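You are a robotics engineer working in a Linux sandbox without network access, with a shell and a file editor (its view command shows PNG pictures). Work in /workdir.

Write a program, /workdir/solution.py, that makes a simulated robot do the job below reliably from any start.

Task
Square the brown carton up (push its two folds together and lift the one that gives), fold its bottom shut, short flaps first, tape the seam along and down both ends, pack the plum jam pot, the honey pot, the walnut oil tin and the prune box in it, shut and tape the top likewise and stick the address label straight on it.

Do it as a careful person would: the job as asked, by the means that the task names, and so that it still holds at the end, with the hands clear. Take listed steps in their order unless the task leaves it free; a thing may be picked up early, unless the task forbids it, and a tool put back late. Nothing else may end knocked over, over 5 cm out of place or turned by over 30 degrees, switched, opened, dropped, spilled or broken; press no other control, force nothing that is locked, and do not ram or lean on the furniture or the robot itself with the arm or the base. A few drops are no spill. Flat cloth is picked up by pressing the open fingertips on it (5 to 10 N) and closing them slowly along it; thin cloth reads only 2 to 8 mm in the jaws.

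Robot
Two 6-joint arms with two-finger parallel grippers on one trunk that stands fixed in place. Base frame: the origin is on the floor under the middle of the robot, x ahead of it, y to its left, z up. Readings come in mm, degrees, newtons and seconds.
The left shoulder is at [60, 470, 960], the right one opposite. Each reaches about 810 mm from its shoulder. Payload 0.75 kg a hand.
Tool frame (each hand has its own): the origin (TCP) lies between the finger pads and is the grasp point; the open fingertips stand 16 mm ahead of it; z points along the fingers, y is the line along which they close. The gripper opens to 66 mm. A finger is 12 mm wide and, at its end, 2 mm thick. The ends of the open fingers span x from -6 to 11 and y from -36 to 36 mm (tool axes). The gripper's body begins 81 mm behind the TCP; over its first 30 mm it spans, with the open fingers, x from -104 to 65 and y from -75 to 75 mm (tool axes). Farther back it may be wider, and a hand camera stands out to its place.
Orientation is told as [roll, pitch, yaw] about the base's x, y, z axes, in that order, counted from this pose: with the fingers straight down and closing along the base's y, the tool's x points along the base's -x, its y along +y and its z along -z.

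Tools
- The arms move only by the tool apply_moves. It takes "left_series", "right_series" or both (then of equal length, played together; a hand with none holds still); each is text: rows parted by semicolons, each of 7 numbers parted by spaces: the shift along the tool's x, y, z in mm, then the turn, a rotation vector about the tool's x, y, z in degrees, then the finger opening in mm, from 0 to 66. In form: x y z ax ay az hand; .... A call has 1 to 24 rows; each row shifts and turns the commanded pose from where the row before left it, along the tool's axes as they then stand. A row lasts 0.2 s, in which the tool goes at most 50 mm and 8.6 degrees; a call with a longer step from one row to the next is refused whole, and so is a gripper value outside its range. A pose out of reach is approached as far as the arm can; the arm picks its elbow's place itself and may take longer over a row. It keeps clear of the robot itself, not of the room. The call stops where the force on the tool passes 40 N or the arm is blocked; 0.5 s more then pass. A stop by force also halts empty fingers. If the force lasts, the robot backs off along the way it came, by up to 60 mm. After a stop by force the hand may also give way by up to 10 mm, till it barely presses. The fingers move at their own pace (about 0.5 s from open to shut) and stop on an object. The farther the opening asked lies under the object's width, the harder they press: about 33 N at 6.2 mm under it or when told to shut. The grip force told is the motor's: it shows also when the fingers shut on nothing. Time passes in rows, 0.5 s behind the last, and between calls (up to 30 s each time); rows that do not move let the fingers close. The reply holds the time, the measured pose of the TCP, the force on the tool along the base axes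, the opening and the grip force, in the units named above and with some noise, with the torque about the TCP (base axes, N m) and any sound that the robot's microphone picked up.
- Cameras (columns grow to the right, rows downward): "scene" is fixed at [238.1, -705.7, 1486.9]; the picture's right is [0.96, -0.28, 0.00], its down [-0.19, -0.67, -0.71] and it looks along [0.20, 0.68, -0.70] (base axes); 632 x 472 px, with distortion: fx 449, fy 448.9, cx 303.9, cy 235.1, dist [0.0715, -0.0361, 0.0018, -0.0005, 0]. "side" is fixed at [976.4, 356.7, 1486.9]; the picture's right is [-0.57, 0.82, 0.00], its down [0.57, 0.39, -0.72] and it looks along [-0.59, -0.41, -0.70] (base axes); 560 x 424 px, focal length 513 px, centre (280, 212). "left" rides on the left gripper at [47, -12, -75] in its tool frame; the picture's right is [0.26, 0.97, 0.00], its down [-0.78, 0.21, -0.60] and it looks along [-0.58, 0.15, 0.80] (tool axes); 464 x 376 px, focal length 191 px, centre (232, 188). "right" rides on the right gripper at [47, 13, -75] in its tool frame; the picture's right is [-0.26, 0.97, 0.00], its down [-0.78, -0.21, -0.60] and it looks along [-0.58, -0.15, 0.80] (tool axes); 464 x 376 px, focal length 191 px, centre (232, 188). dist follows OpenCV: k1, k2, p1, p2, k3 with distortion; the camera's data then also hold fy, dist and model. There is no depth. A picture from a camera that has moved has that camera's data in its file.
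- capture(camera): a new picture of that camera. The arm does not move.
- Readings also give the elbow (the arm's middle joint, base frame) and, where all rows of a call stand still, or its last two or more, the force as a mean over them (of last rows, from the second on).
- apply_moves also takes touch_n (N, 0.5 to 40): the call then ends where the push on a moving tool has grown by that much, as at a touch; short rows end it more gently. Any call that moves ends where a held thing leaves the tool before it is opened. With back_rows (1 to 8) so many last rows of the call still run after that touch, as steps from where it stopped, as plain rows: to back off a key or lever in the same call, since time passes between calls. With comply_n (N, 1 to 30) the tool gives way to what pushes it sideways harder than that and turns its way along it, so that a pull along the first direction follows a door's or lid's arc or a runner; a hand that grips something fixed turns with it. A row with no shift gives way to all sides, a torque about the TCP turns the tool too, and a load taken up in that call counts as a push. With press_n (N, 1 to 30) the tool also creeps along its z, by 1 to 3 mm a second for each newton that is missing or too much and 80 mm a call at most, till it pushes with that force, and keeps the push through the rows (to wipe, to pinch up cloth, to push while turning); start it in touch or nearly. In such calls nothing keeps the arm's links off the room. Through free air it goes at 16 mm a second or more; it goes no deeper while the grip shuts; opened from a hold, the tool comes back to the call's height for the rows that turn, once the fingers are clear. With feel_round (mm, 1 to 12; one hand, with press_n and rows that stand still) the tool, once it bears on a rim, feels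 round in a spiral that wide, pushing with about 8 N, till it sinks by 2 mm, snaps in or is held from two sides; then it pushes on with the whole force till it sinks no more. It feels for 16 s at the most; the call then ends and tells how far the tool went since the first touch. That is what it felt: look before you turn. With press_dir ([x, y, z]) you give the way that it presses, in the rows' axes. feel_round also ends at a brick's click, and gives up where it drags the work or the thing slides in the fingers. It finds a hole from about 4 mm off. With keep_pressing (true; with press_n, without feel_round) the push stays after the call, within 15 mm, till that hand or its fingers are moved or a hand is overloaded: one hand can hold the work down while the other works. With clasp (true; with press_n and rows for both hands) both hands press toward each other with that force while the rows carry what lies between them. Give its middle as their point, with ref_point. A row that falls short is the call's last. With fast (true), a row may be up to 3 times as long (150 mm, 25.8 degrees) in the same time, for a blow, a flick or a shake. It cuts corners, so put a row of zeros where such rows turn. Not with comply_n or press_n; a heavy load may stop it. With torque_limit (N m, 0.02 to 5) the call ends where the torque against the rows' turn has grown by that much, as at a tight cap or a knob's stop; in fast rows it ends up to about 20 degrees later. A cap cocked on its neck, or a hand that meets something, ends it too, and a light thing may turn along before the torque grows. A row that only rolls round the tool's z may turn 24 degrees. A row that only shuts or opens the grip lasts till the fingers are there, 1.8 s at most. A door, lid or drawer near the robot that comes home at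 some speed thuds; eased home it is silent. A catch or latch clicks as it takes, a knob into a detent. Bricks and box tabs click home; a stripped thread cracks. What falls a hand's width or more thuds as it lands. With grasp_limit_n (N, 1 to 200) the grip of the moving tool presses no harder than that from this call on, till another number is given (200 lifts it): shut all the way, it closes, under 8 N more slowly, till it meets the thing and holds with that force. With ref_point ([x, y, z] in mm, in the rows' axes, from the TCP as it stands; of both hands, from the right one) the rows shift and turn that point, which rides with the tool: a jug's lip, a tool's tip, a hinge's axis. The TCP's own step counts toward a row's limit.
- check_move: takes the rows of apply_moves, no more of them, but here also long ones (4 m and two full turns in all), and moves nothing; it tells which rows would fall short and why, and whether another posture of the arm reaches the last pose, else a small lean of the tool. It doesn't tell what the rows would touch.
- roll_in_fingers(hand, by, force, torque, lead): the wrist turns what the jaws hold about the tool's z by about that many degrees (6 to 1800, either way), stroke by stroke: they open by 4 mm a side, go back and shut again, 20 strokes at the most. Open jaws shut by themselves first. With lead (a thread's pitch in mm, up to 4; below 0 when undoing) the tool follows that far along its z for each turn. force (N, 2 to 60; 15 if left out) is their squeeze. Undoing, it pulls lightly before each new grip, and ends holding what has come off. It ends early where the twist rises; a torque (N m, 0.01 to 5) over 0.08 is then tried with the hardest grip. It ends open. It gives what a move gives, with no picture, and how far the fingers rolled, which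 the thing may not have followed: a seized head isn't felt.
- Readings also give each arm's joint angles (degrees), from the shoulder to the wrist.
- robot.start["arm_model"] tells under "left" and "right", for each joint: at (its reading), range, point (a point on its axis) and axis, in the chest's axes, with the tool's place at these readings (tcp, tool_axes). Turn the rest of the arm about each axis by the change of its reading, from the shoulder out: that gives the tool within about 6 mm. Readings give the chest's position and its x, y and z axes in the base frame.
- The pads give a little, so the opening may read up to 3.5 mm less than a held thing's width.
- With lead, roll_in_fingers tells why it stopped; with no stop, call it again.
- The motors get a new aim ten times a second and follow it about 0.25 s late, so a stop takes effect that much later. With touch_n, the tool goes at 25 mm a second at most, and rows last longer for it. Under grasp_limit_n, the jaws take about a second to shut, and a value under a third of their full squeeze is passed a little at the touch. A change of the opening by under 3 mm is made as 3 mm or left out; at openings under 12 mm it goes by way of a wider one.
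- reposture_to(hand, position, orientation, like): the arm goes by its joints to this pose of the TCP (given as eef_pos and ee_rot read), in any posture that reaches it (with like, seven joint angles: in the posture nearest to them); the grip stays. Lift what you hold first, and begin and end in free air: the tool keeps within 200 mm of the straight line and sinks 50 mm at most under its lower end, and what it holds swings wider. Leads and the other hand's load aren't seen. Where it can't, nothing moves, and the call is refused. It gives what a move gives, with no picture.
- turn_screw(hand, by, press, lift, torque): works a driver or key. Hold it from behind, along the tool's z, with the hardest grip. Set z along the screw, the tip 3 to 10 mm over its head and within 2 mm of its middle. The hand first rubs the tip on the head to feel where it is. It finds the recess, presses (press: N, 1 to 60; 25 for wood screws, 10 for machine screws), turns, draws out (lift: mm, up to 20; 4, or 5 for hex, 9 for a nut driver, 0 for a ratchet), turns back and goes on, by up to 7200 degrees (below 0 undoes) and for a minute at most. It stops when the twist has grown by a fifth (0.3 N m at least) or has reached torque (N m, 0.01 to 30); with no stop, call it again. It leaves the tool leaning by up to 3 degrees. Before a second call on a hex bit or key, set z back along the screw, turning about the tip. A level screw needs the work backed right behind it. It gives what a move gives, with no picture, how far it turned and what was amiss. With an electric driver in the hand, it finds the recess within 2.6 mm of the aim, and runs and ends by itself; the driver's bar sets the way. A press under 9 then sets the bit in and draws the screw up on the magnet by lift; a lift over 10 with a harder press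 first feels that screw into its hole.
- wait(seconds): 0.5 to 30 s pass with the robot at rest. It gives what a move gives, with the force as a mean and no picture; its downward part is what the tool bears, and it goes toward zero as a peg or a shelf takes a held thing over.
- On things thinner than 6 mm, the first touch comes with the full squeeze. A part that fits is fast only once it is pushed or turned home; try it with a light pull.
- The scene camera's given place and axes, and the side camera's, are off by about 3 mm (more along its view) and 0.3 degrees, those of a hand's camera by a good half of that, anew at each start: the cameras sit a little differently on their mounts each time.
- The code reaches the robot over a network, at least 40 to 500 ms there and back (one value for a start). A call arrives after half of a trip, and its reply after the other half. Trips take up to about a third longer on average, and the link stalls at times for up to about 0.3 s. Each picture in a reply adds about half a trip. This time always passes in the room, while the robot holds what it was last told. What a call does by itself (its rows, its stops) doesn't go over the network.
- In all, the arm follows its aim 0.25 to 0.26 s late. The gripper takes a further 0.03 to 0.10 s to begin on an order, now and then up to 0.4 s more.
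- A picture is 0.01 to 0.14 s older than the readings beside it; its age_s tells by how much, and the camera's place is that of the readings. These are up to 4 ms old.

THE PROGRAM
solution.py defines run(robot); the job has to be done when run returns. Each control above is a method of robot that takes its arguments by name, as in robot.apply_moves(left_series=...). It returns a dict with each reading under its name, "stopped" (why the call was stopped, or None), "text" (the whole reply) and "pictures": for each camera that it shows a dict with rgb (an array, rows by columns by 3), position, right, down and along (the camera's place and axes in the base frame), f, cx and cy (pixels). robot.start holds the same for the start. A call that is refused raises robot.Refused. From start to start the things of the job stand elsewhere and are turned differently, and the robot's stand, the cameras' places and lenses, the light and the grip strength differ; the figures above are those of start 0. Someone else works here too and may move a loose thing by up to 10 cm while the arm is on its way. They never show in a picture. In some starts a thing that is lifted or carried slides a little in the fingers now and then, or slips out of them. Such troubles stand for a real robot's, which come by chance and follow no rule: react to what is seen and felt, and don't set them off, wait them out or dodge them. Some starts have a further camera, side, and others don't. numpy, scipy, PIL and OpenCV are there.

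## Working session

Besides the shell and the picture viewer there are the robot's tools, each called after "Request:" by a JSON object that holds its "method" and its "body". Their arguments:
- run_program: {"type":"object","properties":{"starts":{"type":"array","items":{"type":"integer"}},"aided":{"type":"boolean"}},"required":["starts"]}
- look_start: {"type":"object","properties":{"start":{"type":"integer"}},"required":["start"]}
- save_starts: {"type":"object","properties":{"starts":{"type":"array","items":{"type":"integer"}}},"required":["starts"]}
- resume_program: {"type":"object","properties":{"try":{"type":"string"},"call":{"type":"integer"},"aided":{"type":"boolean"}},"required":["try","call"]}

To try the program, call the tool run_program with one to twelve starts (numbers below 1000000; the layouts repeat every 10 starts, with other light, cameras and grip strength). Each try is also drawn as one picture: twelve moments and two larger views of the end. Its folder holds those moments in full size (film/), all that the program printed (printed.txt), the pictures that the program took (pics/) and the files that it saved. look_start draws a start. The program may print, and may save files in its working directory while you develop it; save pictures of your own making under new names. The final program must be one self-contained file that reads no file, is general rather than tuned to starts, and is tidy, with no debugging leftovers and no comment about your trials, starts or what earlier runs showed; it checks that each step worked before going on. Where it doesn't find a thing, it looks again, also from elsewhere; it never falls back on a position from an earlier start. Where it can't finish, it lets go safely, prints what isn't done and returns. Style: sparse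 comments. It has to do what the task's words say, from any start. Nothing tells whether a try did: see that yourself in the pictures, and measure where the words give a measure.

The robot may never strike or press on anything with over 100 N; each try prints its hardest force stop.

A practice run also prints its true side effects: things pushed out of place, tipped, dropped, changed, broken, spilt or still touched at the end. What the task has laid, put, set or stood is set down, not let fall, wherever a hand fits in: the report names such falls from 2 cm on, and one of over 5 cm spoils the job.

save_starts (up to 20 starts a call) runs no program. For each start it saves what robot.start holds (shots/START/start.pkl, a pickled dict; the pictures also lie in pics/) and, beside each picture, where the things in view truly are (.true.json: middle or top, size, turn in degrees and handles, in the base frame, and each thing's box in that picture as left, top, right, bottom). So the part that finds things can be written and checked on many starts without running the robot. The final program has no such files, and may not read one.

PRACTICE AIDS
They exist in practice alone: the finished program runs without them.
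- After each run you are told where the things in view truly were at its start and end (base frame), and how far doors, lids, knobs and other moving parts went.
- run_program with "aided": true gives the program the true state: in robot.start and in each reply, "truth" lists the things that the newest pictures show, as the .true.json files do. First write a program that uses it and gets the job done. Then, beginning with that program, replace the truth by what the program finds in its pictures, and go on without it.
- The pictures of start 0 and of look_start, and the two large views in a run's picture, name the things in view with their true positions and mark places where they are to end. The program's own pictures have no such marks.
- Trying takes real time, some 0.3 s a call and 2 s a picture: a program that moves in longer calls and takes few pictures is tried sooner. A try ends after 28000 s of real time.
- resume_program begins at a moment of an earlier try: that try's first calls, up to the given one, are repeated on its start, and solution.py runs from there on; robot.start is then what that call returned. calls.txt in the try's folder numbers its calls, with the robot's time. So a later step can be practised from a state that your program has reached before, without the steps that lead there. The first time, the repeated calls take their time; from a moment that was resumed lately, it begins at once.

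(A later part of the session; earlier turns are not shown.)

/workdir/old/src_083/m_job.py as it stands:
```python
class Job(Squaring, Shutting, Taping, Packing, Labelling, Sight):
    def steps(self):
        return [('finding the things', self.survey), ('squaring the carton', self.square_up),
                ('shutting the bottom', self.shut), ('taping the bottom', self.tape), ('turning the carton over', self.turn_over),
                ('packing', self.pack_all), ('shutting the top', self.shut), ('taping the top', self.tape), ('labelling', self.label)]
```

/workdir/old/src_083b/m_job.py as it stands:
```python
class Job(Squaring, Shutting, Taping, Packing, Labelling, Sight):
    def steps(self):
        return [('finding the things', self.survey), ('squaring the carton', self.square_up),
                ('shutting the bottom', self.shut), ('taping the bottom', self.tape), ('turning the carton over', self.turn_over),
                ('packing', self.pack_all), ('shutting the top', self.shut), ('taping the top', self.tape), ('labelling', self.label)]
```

```bash
cd /workdir && cat dev/dry.py tmp/dd.sh tmp/pert.py dev/sub.py dev/x89.py
```

```text
# kinematic dry run of solution.py: python dev/dry.py [start] [-v]; prints per job step: min q2, min margin, min |q4|, min arm gap, min furniture clearance
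import sys,os,runpy
exec(open('/workdir/dev/load.py').read())
stats={}
LOW={'call','send','play','follow','move','lead','settle','press','set_grip','swing','reposture','travel','approach','reply','apply_moves','reposture_to','wait','<genexpr>','<listcomp>','carry','roll','come_to','bear','f','<lambda>'}
class Fake:
    dry=True
    class Refused(Exception): pass
    def __init__(s,n):
        s.start=pickle.load(open(f'/workdir/shots/{n}/start.pkl','rb')); s.truth=json.load(open(f'/workdir/shots/{n}/pics/000_scene.true.json'))['things']; s.order=[]
    def reply(s,**k):
        b=sys._getframe(2).f_locals['self']; r=dict(stopped=None,text='',t=0,truth=s.truth)
        for a in b.arms:
            P=a.nominal(a.aim_q); r.update({a.name+'_eef_pos':P.p,a.name+'_ee_rot':Rotation.from_matrix(P.R@DOWN).as_euler('xyz',degrees=True),a.name+'_joint angles':np.insert(a.aim_q,2,0),a.name+'_contact_force':[0,0,0],a.name+'_grip_width':s.width(a)})
        (A,ra),(B,rb)=[a.shell(a.aim_q,a.grip) for a in b.arms]; d=(cdist(A,B)-ra[:,None]-rb).min()
        f=sys._getframe(1)
        while f.f_code.co_name in LOW: f=f.f_back
        key=f.f_code.co_name
        if not s.order or s.order[-1][0]!=key: s.order.append([key,np.full(9,999.),0])
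        fur=[min((norm(np.maximum(np.abs(fr.inv@P)-h,0))-rr).min() for fr,h in FURNITURE[1:]) for P,rr in ((A,ra),(B,rb))]
        v=np.r_[[a.aim_q[2]+a.offsets[2] for a in b.arms],[a.margin(a.aim_q) for a in b.arms],[abs(a.aim_q[4]) for a in b.arms],d,fur]
        if os.environ.get('STEP')==key: print('   line',f.f_lineno,' '.join(f'{x:4.0f}' for x in v),b.left.aim@TIP,b.right.aim@TIP,file=sys.stderr)
        s.order[-1][1]=np.minimum(s.order[-1][1],v); s.order[-1][2]+=1
        return r
    held={}
    def width(s,a):
        if a.grip>0: s.held[a.name]=None; return a.grip
        if not s.held.get(a.name):
            f=sys._getframe(1); w=3.0
            while f:
                if f.f_code.co_name=='take_gun' and a.name=='left': w=22
                if f.f_code.co_name=='pack' and a.name=='left': w=GOODS[f.f_locals['name']][1]
                if f.f_code.co_name in('hold_flat','come_behind','fold_first_flap','tape_far_end') or f.f_code.co_name=='open_sleeve' and a.name=='left': w=0.1
                f=f.f_back
            s.held[a.name]=w
        return s.held[a.name]
    def apply_moves(s,**k):
        for key,v in k.items():
            if key.endswith('series'):
                for row in v.split(';'):
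                    x=np.array(row.split(),float); assert norm(x[:3])<=50 and norm(x[3:6])<=8.6,(key,x)
        return s.reply()
    def wait(s,**k): return s.reply()
    def reposture_to(s,**k):
        b=sys._getframe(1).f_locals['self']; a=[a for a in b.arms if a.name==k['hand']][0]; a.aim_q=np.delete(k['like'],2); return s.reply()
    def capture(s,camera): return dict(pictures={camera:s.start['pictures'].get(camera,s.start['pictures']['scene'])},truth=s.truth)
os.makedirs('/workdir/tmp/dry',exist_ok=True); os.chdir('/workdir/tmp/dry')
import io,contextlib
F=Fake(int(sys.argv[1]) if len(sys.argv)>1 else 3)
try:
    with contextlib.redirect_stdout(io.StringIO() if '-v' not in sys.argv else sys.stdout) as o:
        runpy.run_path(os.environ.get('SOL','/workdir/solution.py'))['run'](F)
finally:
    print('step               calls  q2 L,R  margin   |q4|   gap  furniture')
    for k,v,n in F.order:
        bad=min(v[:2])<48 or min(v[2:4])<7 or min(v[4:6])<8 or v[6]<22 or min(v[7:])<5
        if bad or '-a' in sys.argv: print(f'{k:18s} {n:3d} ',' '.join(f'{x:4.0f}' for x in v),'<<' if bad else '')
print('dry ok',sum(o[2] for o in F.order),'calls')
d(){ echo "== $*"; env SOL=/workdir/tmp/pert.py "${@:2}" python dev/dry.py $1 2>&1 | grep -v "^step\|^return_gun\|^drop_grip\|^open_sleeve\|^    \|^Traceback\|dev/\|runpy\|^tape_near_end.* 1[4-9]  *[0-9]*  *[0-9]* <<" | sed 's/  File "\/workdir\/src\/\(.*\)", line /\1:/' | tail -${T:-14} | cut -c1-170; }
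exec(open('/workdir/dev/load.py').read())
rng=np.random.default_rng(int(os.environ.get('SEED',0))); FORCE=os.environ.get('FORCE','').split(','); AMP=float(os.environ.get('AMP',0)); done={}
def once(name,n=1):
    done[name]=done.get(name,0)+1
    return any(f==name and done[name]==1 or f==f'{name}{done[name]}' for f in FORCE)
class P(DryJob):
    def jolt(s,a):
        c=s.carton; d=rng.uniform(-1,1,3)*a; s.assume(c.but(c.pose.turned(d[2]*0.3*Z,c.pose.p)+vec(*d[:2],0))); print('jolt',d.round(),file=sys.stderr) if os.environ.get('V') else 0
    def centre(s): s.jolt(AMP); super().centre()
    def fold_long_flaps(s): s.jolt(min(AMP,8)); return super().fold_long_flaps()
    def tape(s): s.jolt(min(AMP,15)); return super().tape()
    def label(s): s.jolt(min(AMP,20)); return super().label()
    def turn_over(s): s.jolt(min(AMP,20)); return super().turn_over()
    def bear(s,*a,**k): return super().bear(*a,**k) and not once('bear')
for nm in 'catch_flap raise_flap make_square spread fold_short_flaps fold_first_flap hold_seam is_taped'.split():
    def f(s,*a,nm=nm,**k): return getattr(DryJob,nm)(s,*a,**k) and not once(nm)
    setattr(P,nm,f)
def expect(s,fold,*sides,**o):
    r=DryJob.expect(s,fold,*sides,**o)
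    if once('expect'):
        print('forced expect',sys._getframe(1).f_code.co_name,sides,file=sys.stderr); s.assume(s.carton.but(folds={(x,s.end):0.0 if fold<70 else 45.0 for x in sides})); return False
    return r
P.expect=expect
def run(robot): main(robot,cls=P)
def sub(path,*pairs):
    path='/workdir/'+path; s=open(path).read()
    for a,b in pairs:
        assert a in s,(path,a)
        s=s.replace(a,b)
    open(path,'w').write(s)
exec(open('/workdir/dev/load.py').read())
def tumble(b,name,rng,spot):
    left=b.left; left.grip=min(OPEN,GOODS[name][1]+22); place=b.places[name]
    hold=Pose((GOODS[name][2]-6)*Z,axes(vec(-sind(10),0,-cosd(10)),x=X))
    def routes(place):
        angles=range(0,360,30) if 'pot' in name else (place.yaw,place.yaw+180)
        return [[p+70*Z,p,p+150*Z] for p in b.roomy(left,[Pose(place.p,rot_z(a))@hold for a in angles],16,120)]
    pick=b.close_in(left,name,routes)[1]
    b.lead({left:[pick+up*Z for up in (45,20,0)]}); b.set_grip(left,0); b.move(left,pick+150*Z)
    p=vec(*spot,TABLE+125); ax=unit(np.cross(p-left.shoulder,Z)*vec(1,1,0))
    for _ in range(20):
        goal=Pose(p,from_rotvec(rng.uniform(50,62)*ax)@rot_z(rng.uniform(0,360))@pick.R)
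        if any(q[4]>10 and left.margin(q)>5 for q in left.solutions(goal)): break
    b.travel(left,goal,wrist=1); b.set_grip(left,OPEN); b.move(left,left.aim+80*Z)
    b.places.pop(name); b.views()
def shots(b,name):
    t=b.known.get(name)
    if not t or t['centre'][2]<700: return
    c=vec(*t['centre']); print('DROPPED',name,t)
    for k in range(3):
        try: b.peer(b.left,c+np.random.default_rng(k).normal(size=3)*vec(25,25,0),200+35*k,k); print('SHOT',b.n,name)
        except Failure as e: print(e)
def steps(b):
    def go():
        rng=np.random.default_rng(int(os.getcwd().split('start')[-1]) if 'start' in os.getcwd() else int(time.time()*1e3)%1000)
        spots_=[(400,90),(520,130),(440,-10),(380,170)]; rng.shuffle(spots_)
        for name,s in zip(GOODS,spots_):
            try: tumble(b,name,rng,s)
            except Failure as e: print('FAIL',name,e); b.set_grip(b.left,OPEN); b.back_off(b.left)
        b.travel(b.left,at_tip(vec(340,360,1050),slanted(-20,-60))); b.views(); print('FIXED',b.n)
        for name in GOODS: shots(b,name)
    return [('survey',b.survey),('drop',go)]
```

```bash
cd /workdir && cat src/m_job.py | tail -14; sed -n 1,100p dev/job.py
```

```text
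def run(robot):
    job = Job(robot)
    steps = job.steps()
    for number, (_, step) in enumerate(steps):
        try:
            step()
        except Failure as failure:
            job.clear_hands()
            print(f'Stopped because {failure}. Not done:', '; '.join(name for name, _ in steps[number:]))
            return
    job.clear_hands()
    print('The carton is packed, taped and labelled.')
# Watch: the real Job, logging (against the truth if aided) into dev.txt. DryJob: no pictures, for dev/dry.py
import traceback,contextlib
def fc(c): return (c.pose.p,c.pose.R,c.shear,dict(c.folds),c.taped)
def uc(t): return Carton(Pose(t[0],t[1]),*t[2:])
def where(k=2):
    f=sys._getframe(k); o=[]
    while f and len(o)<2:
        if '/src/' in f.f_code.co_filename and f.f_code.co_name not in('look','expect','spot','come_to','look_again','<lambda>','<listcomp>'): o.append(f'{f.f_code.co_name}:{f.f_lineno}')
        f=f.f_back
    return o[0] if o else '?'
TRUE_NAME={'label':'address label','tape gun':'red tape gun'}
def true_place(T,name,guess):
    if name=='tape gun': return true_gun(T,guess)
    t=T[TRUE_NAME.get(name,name)]; return Pose(vec(*t['centre'])-(GOODS[name][2]/2*Z if name in GOODS else 0),rot_z(guess.yaw+wrap(t['yaw']+90-guess.yaw,180)))
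def cerr(c,t):
    d=t.pose.inv@c.pose.p; tilt=norm(to_rotvec(c.pose.R@t.pose.R.T)[:2]); yaw=to_rotvec(c.pose.R@t.pose.R.T)[2]
    f={f"{s[0]}{'t' if e>0 else 'b'}":round(v-t.folds[s,e]) for (s,e),v in c.folds.items() if abs(v-t.folds[s,e])>4}
    worst=max(norm(c.points()-t.points()))
    return worst,f"err{(c.pose.p-t.pose.p).round(1).tolist()} yaw{yaw:.1f} tilt{tilt:.0f} sh{c.shear-t.shear:.1f} {f or ''} worst{worst:.0f}"
def read_truth(run):
    o={}; f=open(f'/workdir/runs/{run}/truth.pkl','rb')
    while True:
        try: n,t=pickle.load(f); o[n]=t
        except EOFError: return o
class Watch(DevMixin,Job):
    hybrid=False; gauge=Pose(); _recent=(); _seen={}; _match=None; known={}; _fits=0; _qs=()
    def call(s,control,**k):
        r=super().call(control,**k)
        if r.get('truth'): pickle.dump((s.n,s.truth),open('truth.pkl','ab'))
        if control=='capture' and r.get('truth'):
            s._seen={**s._seen,**s.truth}
            for n,t in s.truth.items():
                o=s.known.get(n)
                if o and n in [*GOODS,'red tape gun','address label'] and norm(vec(*t['centre'])-o['centre'])>6 and s.left.grip>0 and s.right.grip>0: print('   MOVED',s.n,n,o['centre'],t['centre'],t['tilt'])
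            s.known={**s.known,**s.truth}
        return r
    def view(s,camera,**k):
        v=super().view(camera,**k); s.keep(v); s._recent=[*s._recent[-30:],s.n]; return v
    def true(s,guess):
        if not any(n[:2] in('c','c ') for n in s._seen): return None
        t=true_carton(s._seen,guess.but(s.gauge.inv@guess.pose)); return t.but(s.gauge@t.pose)
    def accept(s,m,*a): s._match=m; s._qs=[*s._qs,m.quality]; return super().accept(m,*a)
    def watched(s,tag,g,f):
        before=s.carton; s._seen={}; n0=s.n; s._qs=[]; t0=time.process_time(); err=None
        try: ok=f()
        except Failure as e: err=e; ok=False
        t=s.true(g); m=s._match; w,e=cerr(s.carton,t) if t else (0,'')
        print(f"{tag}{s.n} {where(3)} {'' if ok is not False else 'UNSEEN '}q{'/'.join(f'{q:.2f}' for q in s._qs)} n{m.support:.0f} {e} {'BAD' if w>9 else ''}\n      {desc(t or s.carton)}")
        pickle.dump(dict(views=[n for n in s._recent if n>n0][-4:],before=fc(before),guess=fc(g),fit=fc(s.carton),true=t and fc(t),where=where(3)),open(f'look{s.n:04d}.pkl','wb'))
        if err: raise err
        return ok
    def look(s,guess=None): return s.watched('L',guess or s.carton,lambda:Job.look(s,guess))
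    def look_again(s,*g): return s.watched('AGAIN',g[0],lambda:Job.look_again(s,*g))
    def review(s,*flaps):
        b=s.carton; super().review(*flaps)
        for f in flaps:
            if b.folds[f]!=s.carton.folds[f]: print(f'REVISED{s.n} {where()} {f} {b.folds[f]:.0f}->{s.carton.folds[f]:.0f}')
    def perr(s,name):
        if TRUE_NAME.get(name,name) not in s.known: return ''
        P=s.places[name]; t=s.gauge@true_place(s.known,name,s.gauge.inv@P); return f"err{(P.p-t.p).round(1).tolist()} yaw{0 if 'pot' in name else wrap(P.yaw-t.yaw):.1f}"
    def spot(s,name,views,*a,**k):
        p=super().spot(name,views,*a,**k); print(f'S{s.n} {where()} {name}',(f'{p.p} {p.yaw:.0f} '+s.perr(name)) if p else 'UNSEEN'); return p
    def align(s,camera):
        m=super().align(camera); print('align',camera,m.values,f'q{m.quality:.2f} n{m.support:.0f}',camera in s.fixed); return m
    def survey(s):
        t0=time.process_time(); super().survey()
        pickle.dump([(a.offsets,a.base.p,a.base.R,a.mount.p,a.mount.R) for a in s.arms],open('arms.pkl','wb'))
        if s.known:
            ns=[n for n in s.places if n!='tape gun']; A=np.array([true_place(s.known,n,s.places[n]).p for n in ns]); B=np.array([s.places[n].p for n in ns])
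            mk=lambda x:Pose(vec(*x[:2],0)).turned(x[2]*Z,vec(470,0,0)); x=least_squares(lambda x:(mk(x)@A-B)[:,:2].ravel(),np.zeros(3),loss='soft_l1').x; s.gauge=mk(x); print('gauge',x,f'cpu{time.process_time()-t0:.0f}')
            s._seen=s.known; t=s.true(s.carton); print('   carton',cerr(s.carton,t)[1],desc(t))
        for n in s.places: print('  ',n,s.places[n].p,round(s.places[n].yaw),s.perr(n))
    def check_hold(s):
        L=s.left; s._seen={}
        try: return super().check_hold()
        finally:
            o=f"H{s.n} {where()} {s.hold.p} g{to_rotvec(s.hold.R@rot_z(180))[1]:.1f} w{L.width} roller{s.top.inv@(L.pose@s.hold.inv.p)}"
            if 'red tape gun' in s._seen:
                g=s.gauge@true_gun(s._seen,s.gauge.inv@L.pose@s.hold.inv); h=g.inv@L.pose; o+=f" TRUE {h.p} {to_rotvec(h.R@rot_z(180))} roller{s.top.inv@g.p}"
            print(o)
    def set_grip(s,arm,width,**k):
        r=super().set_grip(arm,width,**k)
        if width==0: print(f'   grip{s.n} {where()} {arm.name[0]} w{arm.width}')
        return r
    def is_taped(s):
        r=super().is_taped(); faces=[Pose((a,0,2)) for a in (-80,0,80)]+[Pose((113.5*g,0,-18),rot_y(90*g)) for g in (1,-1)]
        print(f'TAPED{s.n}',r,[[round(float(x),2) for x in tape_shown(s.pictures,s.top@f)] for f in faces]); return r
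    def bear(s,*a,**k):
        r=super().bear(*a,**k); print(f'   bear{s.n} {where()} {norm(s.left.pose@TIP-s.right.pose@TIP):.0f}' + ('' if r else ' LOST')); return r
    def bring_label(s):
        r=super().bring_label(); print(f'LABEL{s.n}',r and (r.p,round(r.yaw,1))); return r
def _logged(name,sub=False):
    def f(s,*a,**k):
        if sub and name!='centre' or name=='centre' and not s.is_at(STATIONS[s.end],16,7): s.mark('- '+name)
        r=getattr(Job,name)(s,*a,**k)
        if r is not None and not r: print(f'FALSE{s.n} {name} {[x for x in a if isinstance(x,(str,int))]}')
        return r
    setattr(Watch,name,f)
for _n in 'catch_flap raise_flap spread fold_short_flaps fold_first_flap fold_second_flap hold_seam lower_in'.split(): _logged(_n)
for _n in 'open_sleeve make_square centre fold_long_flaps take_gun run_tape return_gun roll_over pack press_seam'.split(): _logged(_n,True)
```

```bash
cd /workdir && grep -h 'out of reach' runs/088_*/dev.txt | cut -c1-260 | awk '{ $2=""; print }' | sort | uniq -c | sort -rn | head -30; ls runs/088_start60 | head -20; grep -h "out of reach" runs/088_start60/*.txt | head -5 | cut -c1-600
```

```text
    101 >>  None ["right hand out of reach, approached as far as the arm can: row 1 (row 1: the arm would meet the robot's body; "]
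     26 >>  None ["right hand out of reach, approached as far as the arm can: row 2 (row 2: the arm would meet the robot's body; "]
      3 >>  None ["left hand out of reach, approached as far as the arm can: row 1 (row 1: the arm can't take that pose from this"]
      2 >>  None ["right hand out of reach, approached as far as the arm can: row 3 (row 3: the arm would meet the robot's body; "]
      1 >>  None ["right hand out of reach, approached as far as the arm can: row 6 (row 6: the arm would meet the robot's body; "]
      1 >>  None ["right hand out of reach, approached as far as the arm can: row 5 (row 5: the arm would meet the robot's body; "]
arms.pkl
calls.txt
dev.txt
film
film.png
log.pkl
look0075.pkl
look0084.pkl
look0105.pkl
look0119.pkl
look0127.pkl
look0138.pkl
look0169.pkl
look0178.pkl
look0187.pkl
look0193.pkl
look0211.pkl
look0233.pkl
look0242.pkl
look0257.pkl
  >> 414 None ["left hand out of reach, approached as far as the arm can: row 1 (row 1: the arm can't take that pose from this"]
  >> 547 None ["right hand out of reach, approached as far as the arm can: row 1 (row 1: the arm would meet the robot's body; "]
  >> 548 None ["right hand out of reach, approached as far as the arm can: row 2 (row 2: the arm would meet the robot's body; "]
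  >> 549 None ["right hand out of reach, approached as far as the arm can: row 1 (row 1: the arm would meet the robot's body; "]
  >> 550 None ["right hand out of reach, approached as far as the arm can: row 1 (row 1: the arm would meet the robot's body; "]
```

```bash
cd /workdir && grep -rh "out of reach" runs/*/printed.txt runs/*/calls.txt 2>/dev/null | awk 'length>200' | cut -c1-700 | shuf -n 8 --random-source=<(yes); grep -h '>>' runs/088_*/dev.txt runs/089_*/dev.txt | grep -v 'out of reach' | sed 's/>> [0-9]* //' | sed 's/[0-9.]\+/N/g' | cut -c1-200 | sort | uniq -c | sort -rn | head -30
```

```text
    177   None ['heard: rip']
     15   None ['heard: snap']
      6   None ['heard: rip, rip']
      3   stopped in row N (left hand): the force on the tool passed its limit a []
      3   None ['heard: snap, rip']
      2   stopped in row N (left hand): the held thing left the tool; the comman []
      1   stopped in row N (right hand): the force on the tool passed its limit  []
      1   stopped in row N (left hand): the held thing left the tool; the comma ['heard: thud']
```

```bash
cd /workdir && sed -n 410,418p runs/088_start60/calls.txt | cut -c1-400; grep -l "out of reach" runs/088_*/dev.txt | while read f; do echo $f $(grep -c "out of reach" $f) $(grep "out of reach" $f | awk '{print $2}' | tr '\n' ' ' | cut -c1-200); done
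```

```text
410 630.8 s apply_moves
411 632.2 s apply_moves
412 633.2 s apply_moves
413 634.5 s apply_moves
414 636.6 s apply_moves
415 637.5 s apply_moves
416 639.7 s apply_moves
417 642.1 s apply_moves
418 642.3 s capture
runs/088_start60/dev.txt 12 414 547 548 549 550 551 552 553 890 892 894 896
runs/088_start62/dev.txt 1 804
runs/088_start70/dev.txt 121 414 526 527 528 529 530 531 532 533 534 535 549 550 551 552 553 554 555 556 557 558 617 618 619 620 621 622 623 624 625 626 641 642 643 644 645 646 647 648 649 650 701 702 703 704 705 706 707 708 709
```

```bash
cd /workdir && grep -rh "out of reach" runs/ tmp/*.txt 2>/dev/null --include=*.txt | grep "short" | cut -c1-600 | awk '!s[substr($0,1,150)]++' | head -12
```

```text
  >> 6 ["left hand out of reach, approached as far as the arm can: row 12 (row 12: the arm can't take that pose from this posture; short by 6.0 mm and 0.0 degrees)"]
```

```bash
cd /workdir && for s in 61 63 65; do echo == $s; grep -B6 -A12 'left the tool' runs/088_start$s/dev.txt | cut -c1-210; done
```

```text
== 61
      p[396.   33.2 792.3] az51.6 up[-0.0, 0.0, 1.0] sh88 fb=90 bb=90 lt=-36 lb=90 rt=-36 rb=90
L500 spread:61 q0.58 n118 err[1.0, 1.4, 0.2] yaw0.1 tilt0 sh1.1  worst5 
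      p[391.5  34.9 792.3] az51.5 up[0.0, 0.0, 1.0] sh88 ft=-40 fb=90 bt=-38 bb=90 lt=-36 lb=90 rt=-36 rb=90
MARK - pack 501
S505 close_in:131 plum jam pot [364.9 395.  740. ] -0 err[0.6, 0.8, 0.0] yaw0.0
   grip511 pack:55 l w50.6
  >> 513 stopped in row 16 (left hand): the held thing left the tool; the comma ['heard: thud']
FALSE518 pack ['plum jam pot']
MARK - pack 518
FAILED pack the goods at 518: KeyError('plum jam pot')   File "/workdir/src/a_geometry.py", line 26, in persist
    require(any(attempt() for _ in range(tries)), complaint)
            ~~~^^^^^^^^^^^^^^^^^^^^^^^^^^^^^^^^^
  File "/workdir/src/a_geometry.py", line 26, in <genexpr>
    require(any(attempt() for _ in range(tries)), complaint)
                ~~~~~~~^^
  File "/workdir/src/k_pack.py", line 78, in <lambda>
    persist(lambda: self.pack(name), f'the {name} does not stay in the hand')
                    ~~~~~~~~~^^^^^^
  File "/workdir/dev/job.py", line 95, in f
== 63
   MOVED 532 plum jam pot [426.0, 3.0, 946.0] [425.0, 5.0, 774.0] 0
L535 pack:70 q0.55 n184 err[-1.7, -0.5, 0.1] yaw0.1 tilt0 sh0.1  worst3 
      p[391.8  23.4 792.4] az50.6 up[-0.0, 0.0, 1.0] sh88 ft=-37 fb=90 bt=-37 bb=90 lt=-37 lb=90 rt=-37 rb=90
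MARK - pack 536
S540 close_in:131 honey pot [391.4 359.4 740. ] 0 err[0.3, -0.4, 0.0] yaw0.0
   grip546 pack:55 l w50.6
  >> 548 stopped in row 6 (left hand): the held thing left the tool; the comman []
FALSE553 pack ['honey pot']
MARK - pack 553
FAILED pack the goods at 553: KeyError('honey pot')   File "/workdir/src/a_geometry.py", line 26, in persist
    require(any(attempt() for _ in range(tries)), complaint)
            ~~~^^^^^^^^^^^^^^^^^^^^^^^^^^^^^^^^^
  File "/workdir/src/a_geometry.py", line 26, in <genexpr>
    require(any(attempt() for _ in range(tries)), complaint)
                ~~~~~~~^^
  File "/workdir/src/k_pack.py", line 78, in <lambda>
    persist(lambda: self.pack(name), f'the {name} does not stay in the hand')
                    ~~~~~~~~~^^^^^^
  File "/workdir/dev/job.py", line 95, in f
== 65
   MOVED 562 honey pot [369.0, 53.0, 948.0] [365.0, 58.0, 774.0] 0
L565 pack:70 q0.62 n177 err[-0.2, -0.2, 0.2] yaw-0.3 tilt0 sh-0.6  worst6 
      p[390.7  25.2 792.3] az50.5 up[0.0, -0.0, 1.0] sh87 ft=-38 fb=90 bt=-36 bb=90 lt=-38 lb=90 rt=-37 rb=90
MARK - pack 566
S570 close_in:131 walnut oil tin [546.2 285.5 740. ] -13 err[-0.3, -0.8, 0.0] yaw0.0
   grip576 pack:55 l w39.4
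  >> 578 stopped in row 9 (left hand): the held thing left the tool; the comman []
FALSE583 pack ['walnut oil tin']
MARK - pack 583
FAILED pack the goods at 583: KeyError('walnut oil tin')   File "/workdir/src/a_geometry.py", line 26, in persist
    require(any(attempt() for _ in range(tries)), complaint)
            ~~~^^^^^^^^^^^^^^^^^^^^^^^^^^^^^^^^^
  File "/workdir/src/a_geometry.py", line 26, in <genexpr>
    require(any(attempt() for _ in range(tries)), complaint)
                ~~~~~~~^^
  File "/workdir/src/k_pack.py", line 78, in <lambda>
    persist(lambda: self.pack(name), f'the {name} does not stay in the hand')
                    ~~~~~~~~~^^^^^^
  File "/workdir/dev/job.py", line 95, in f
```

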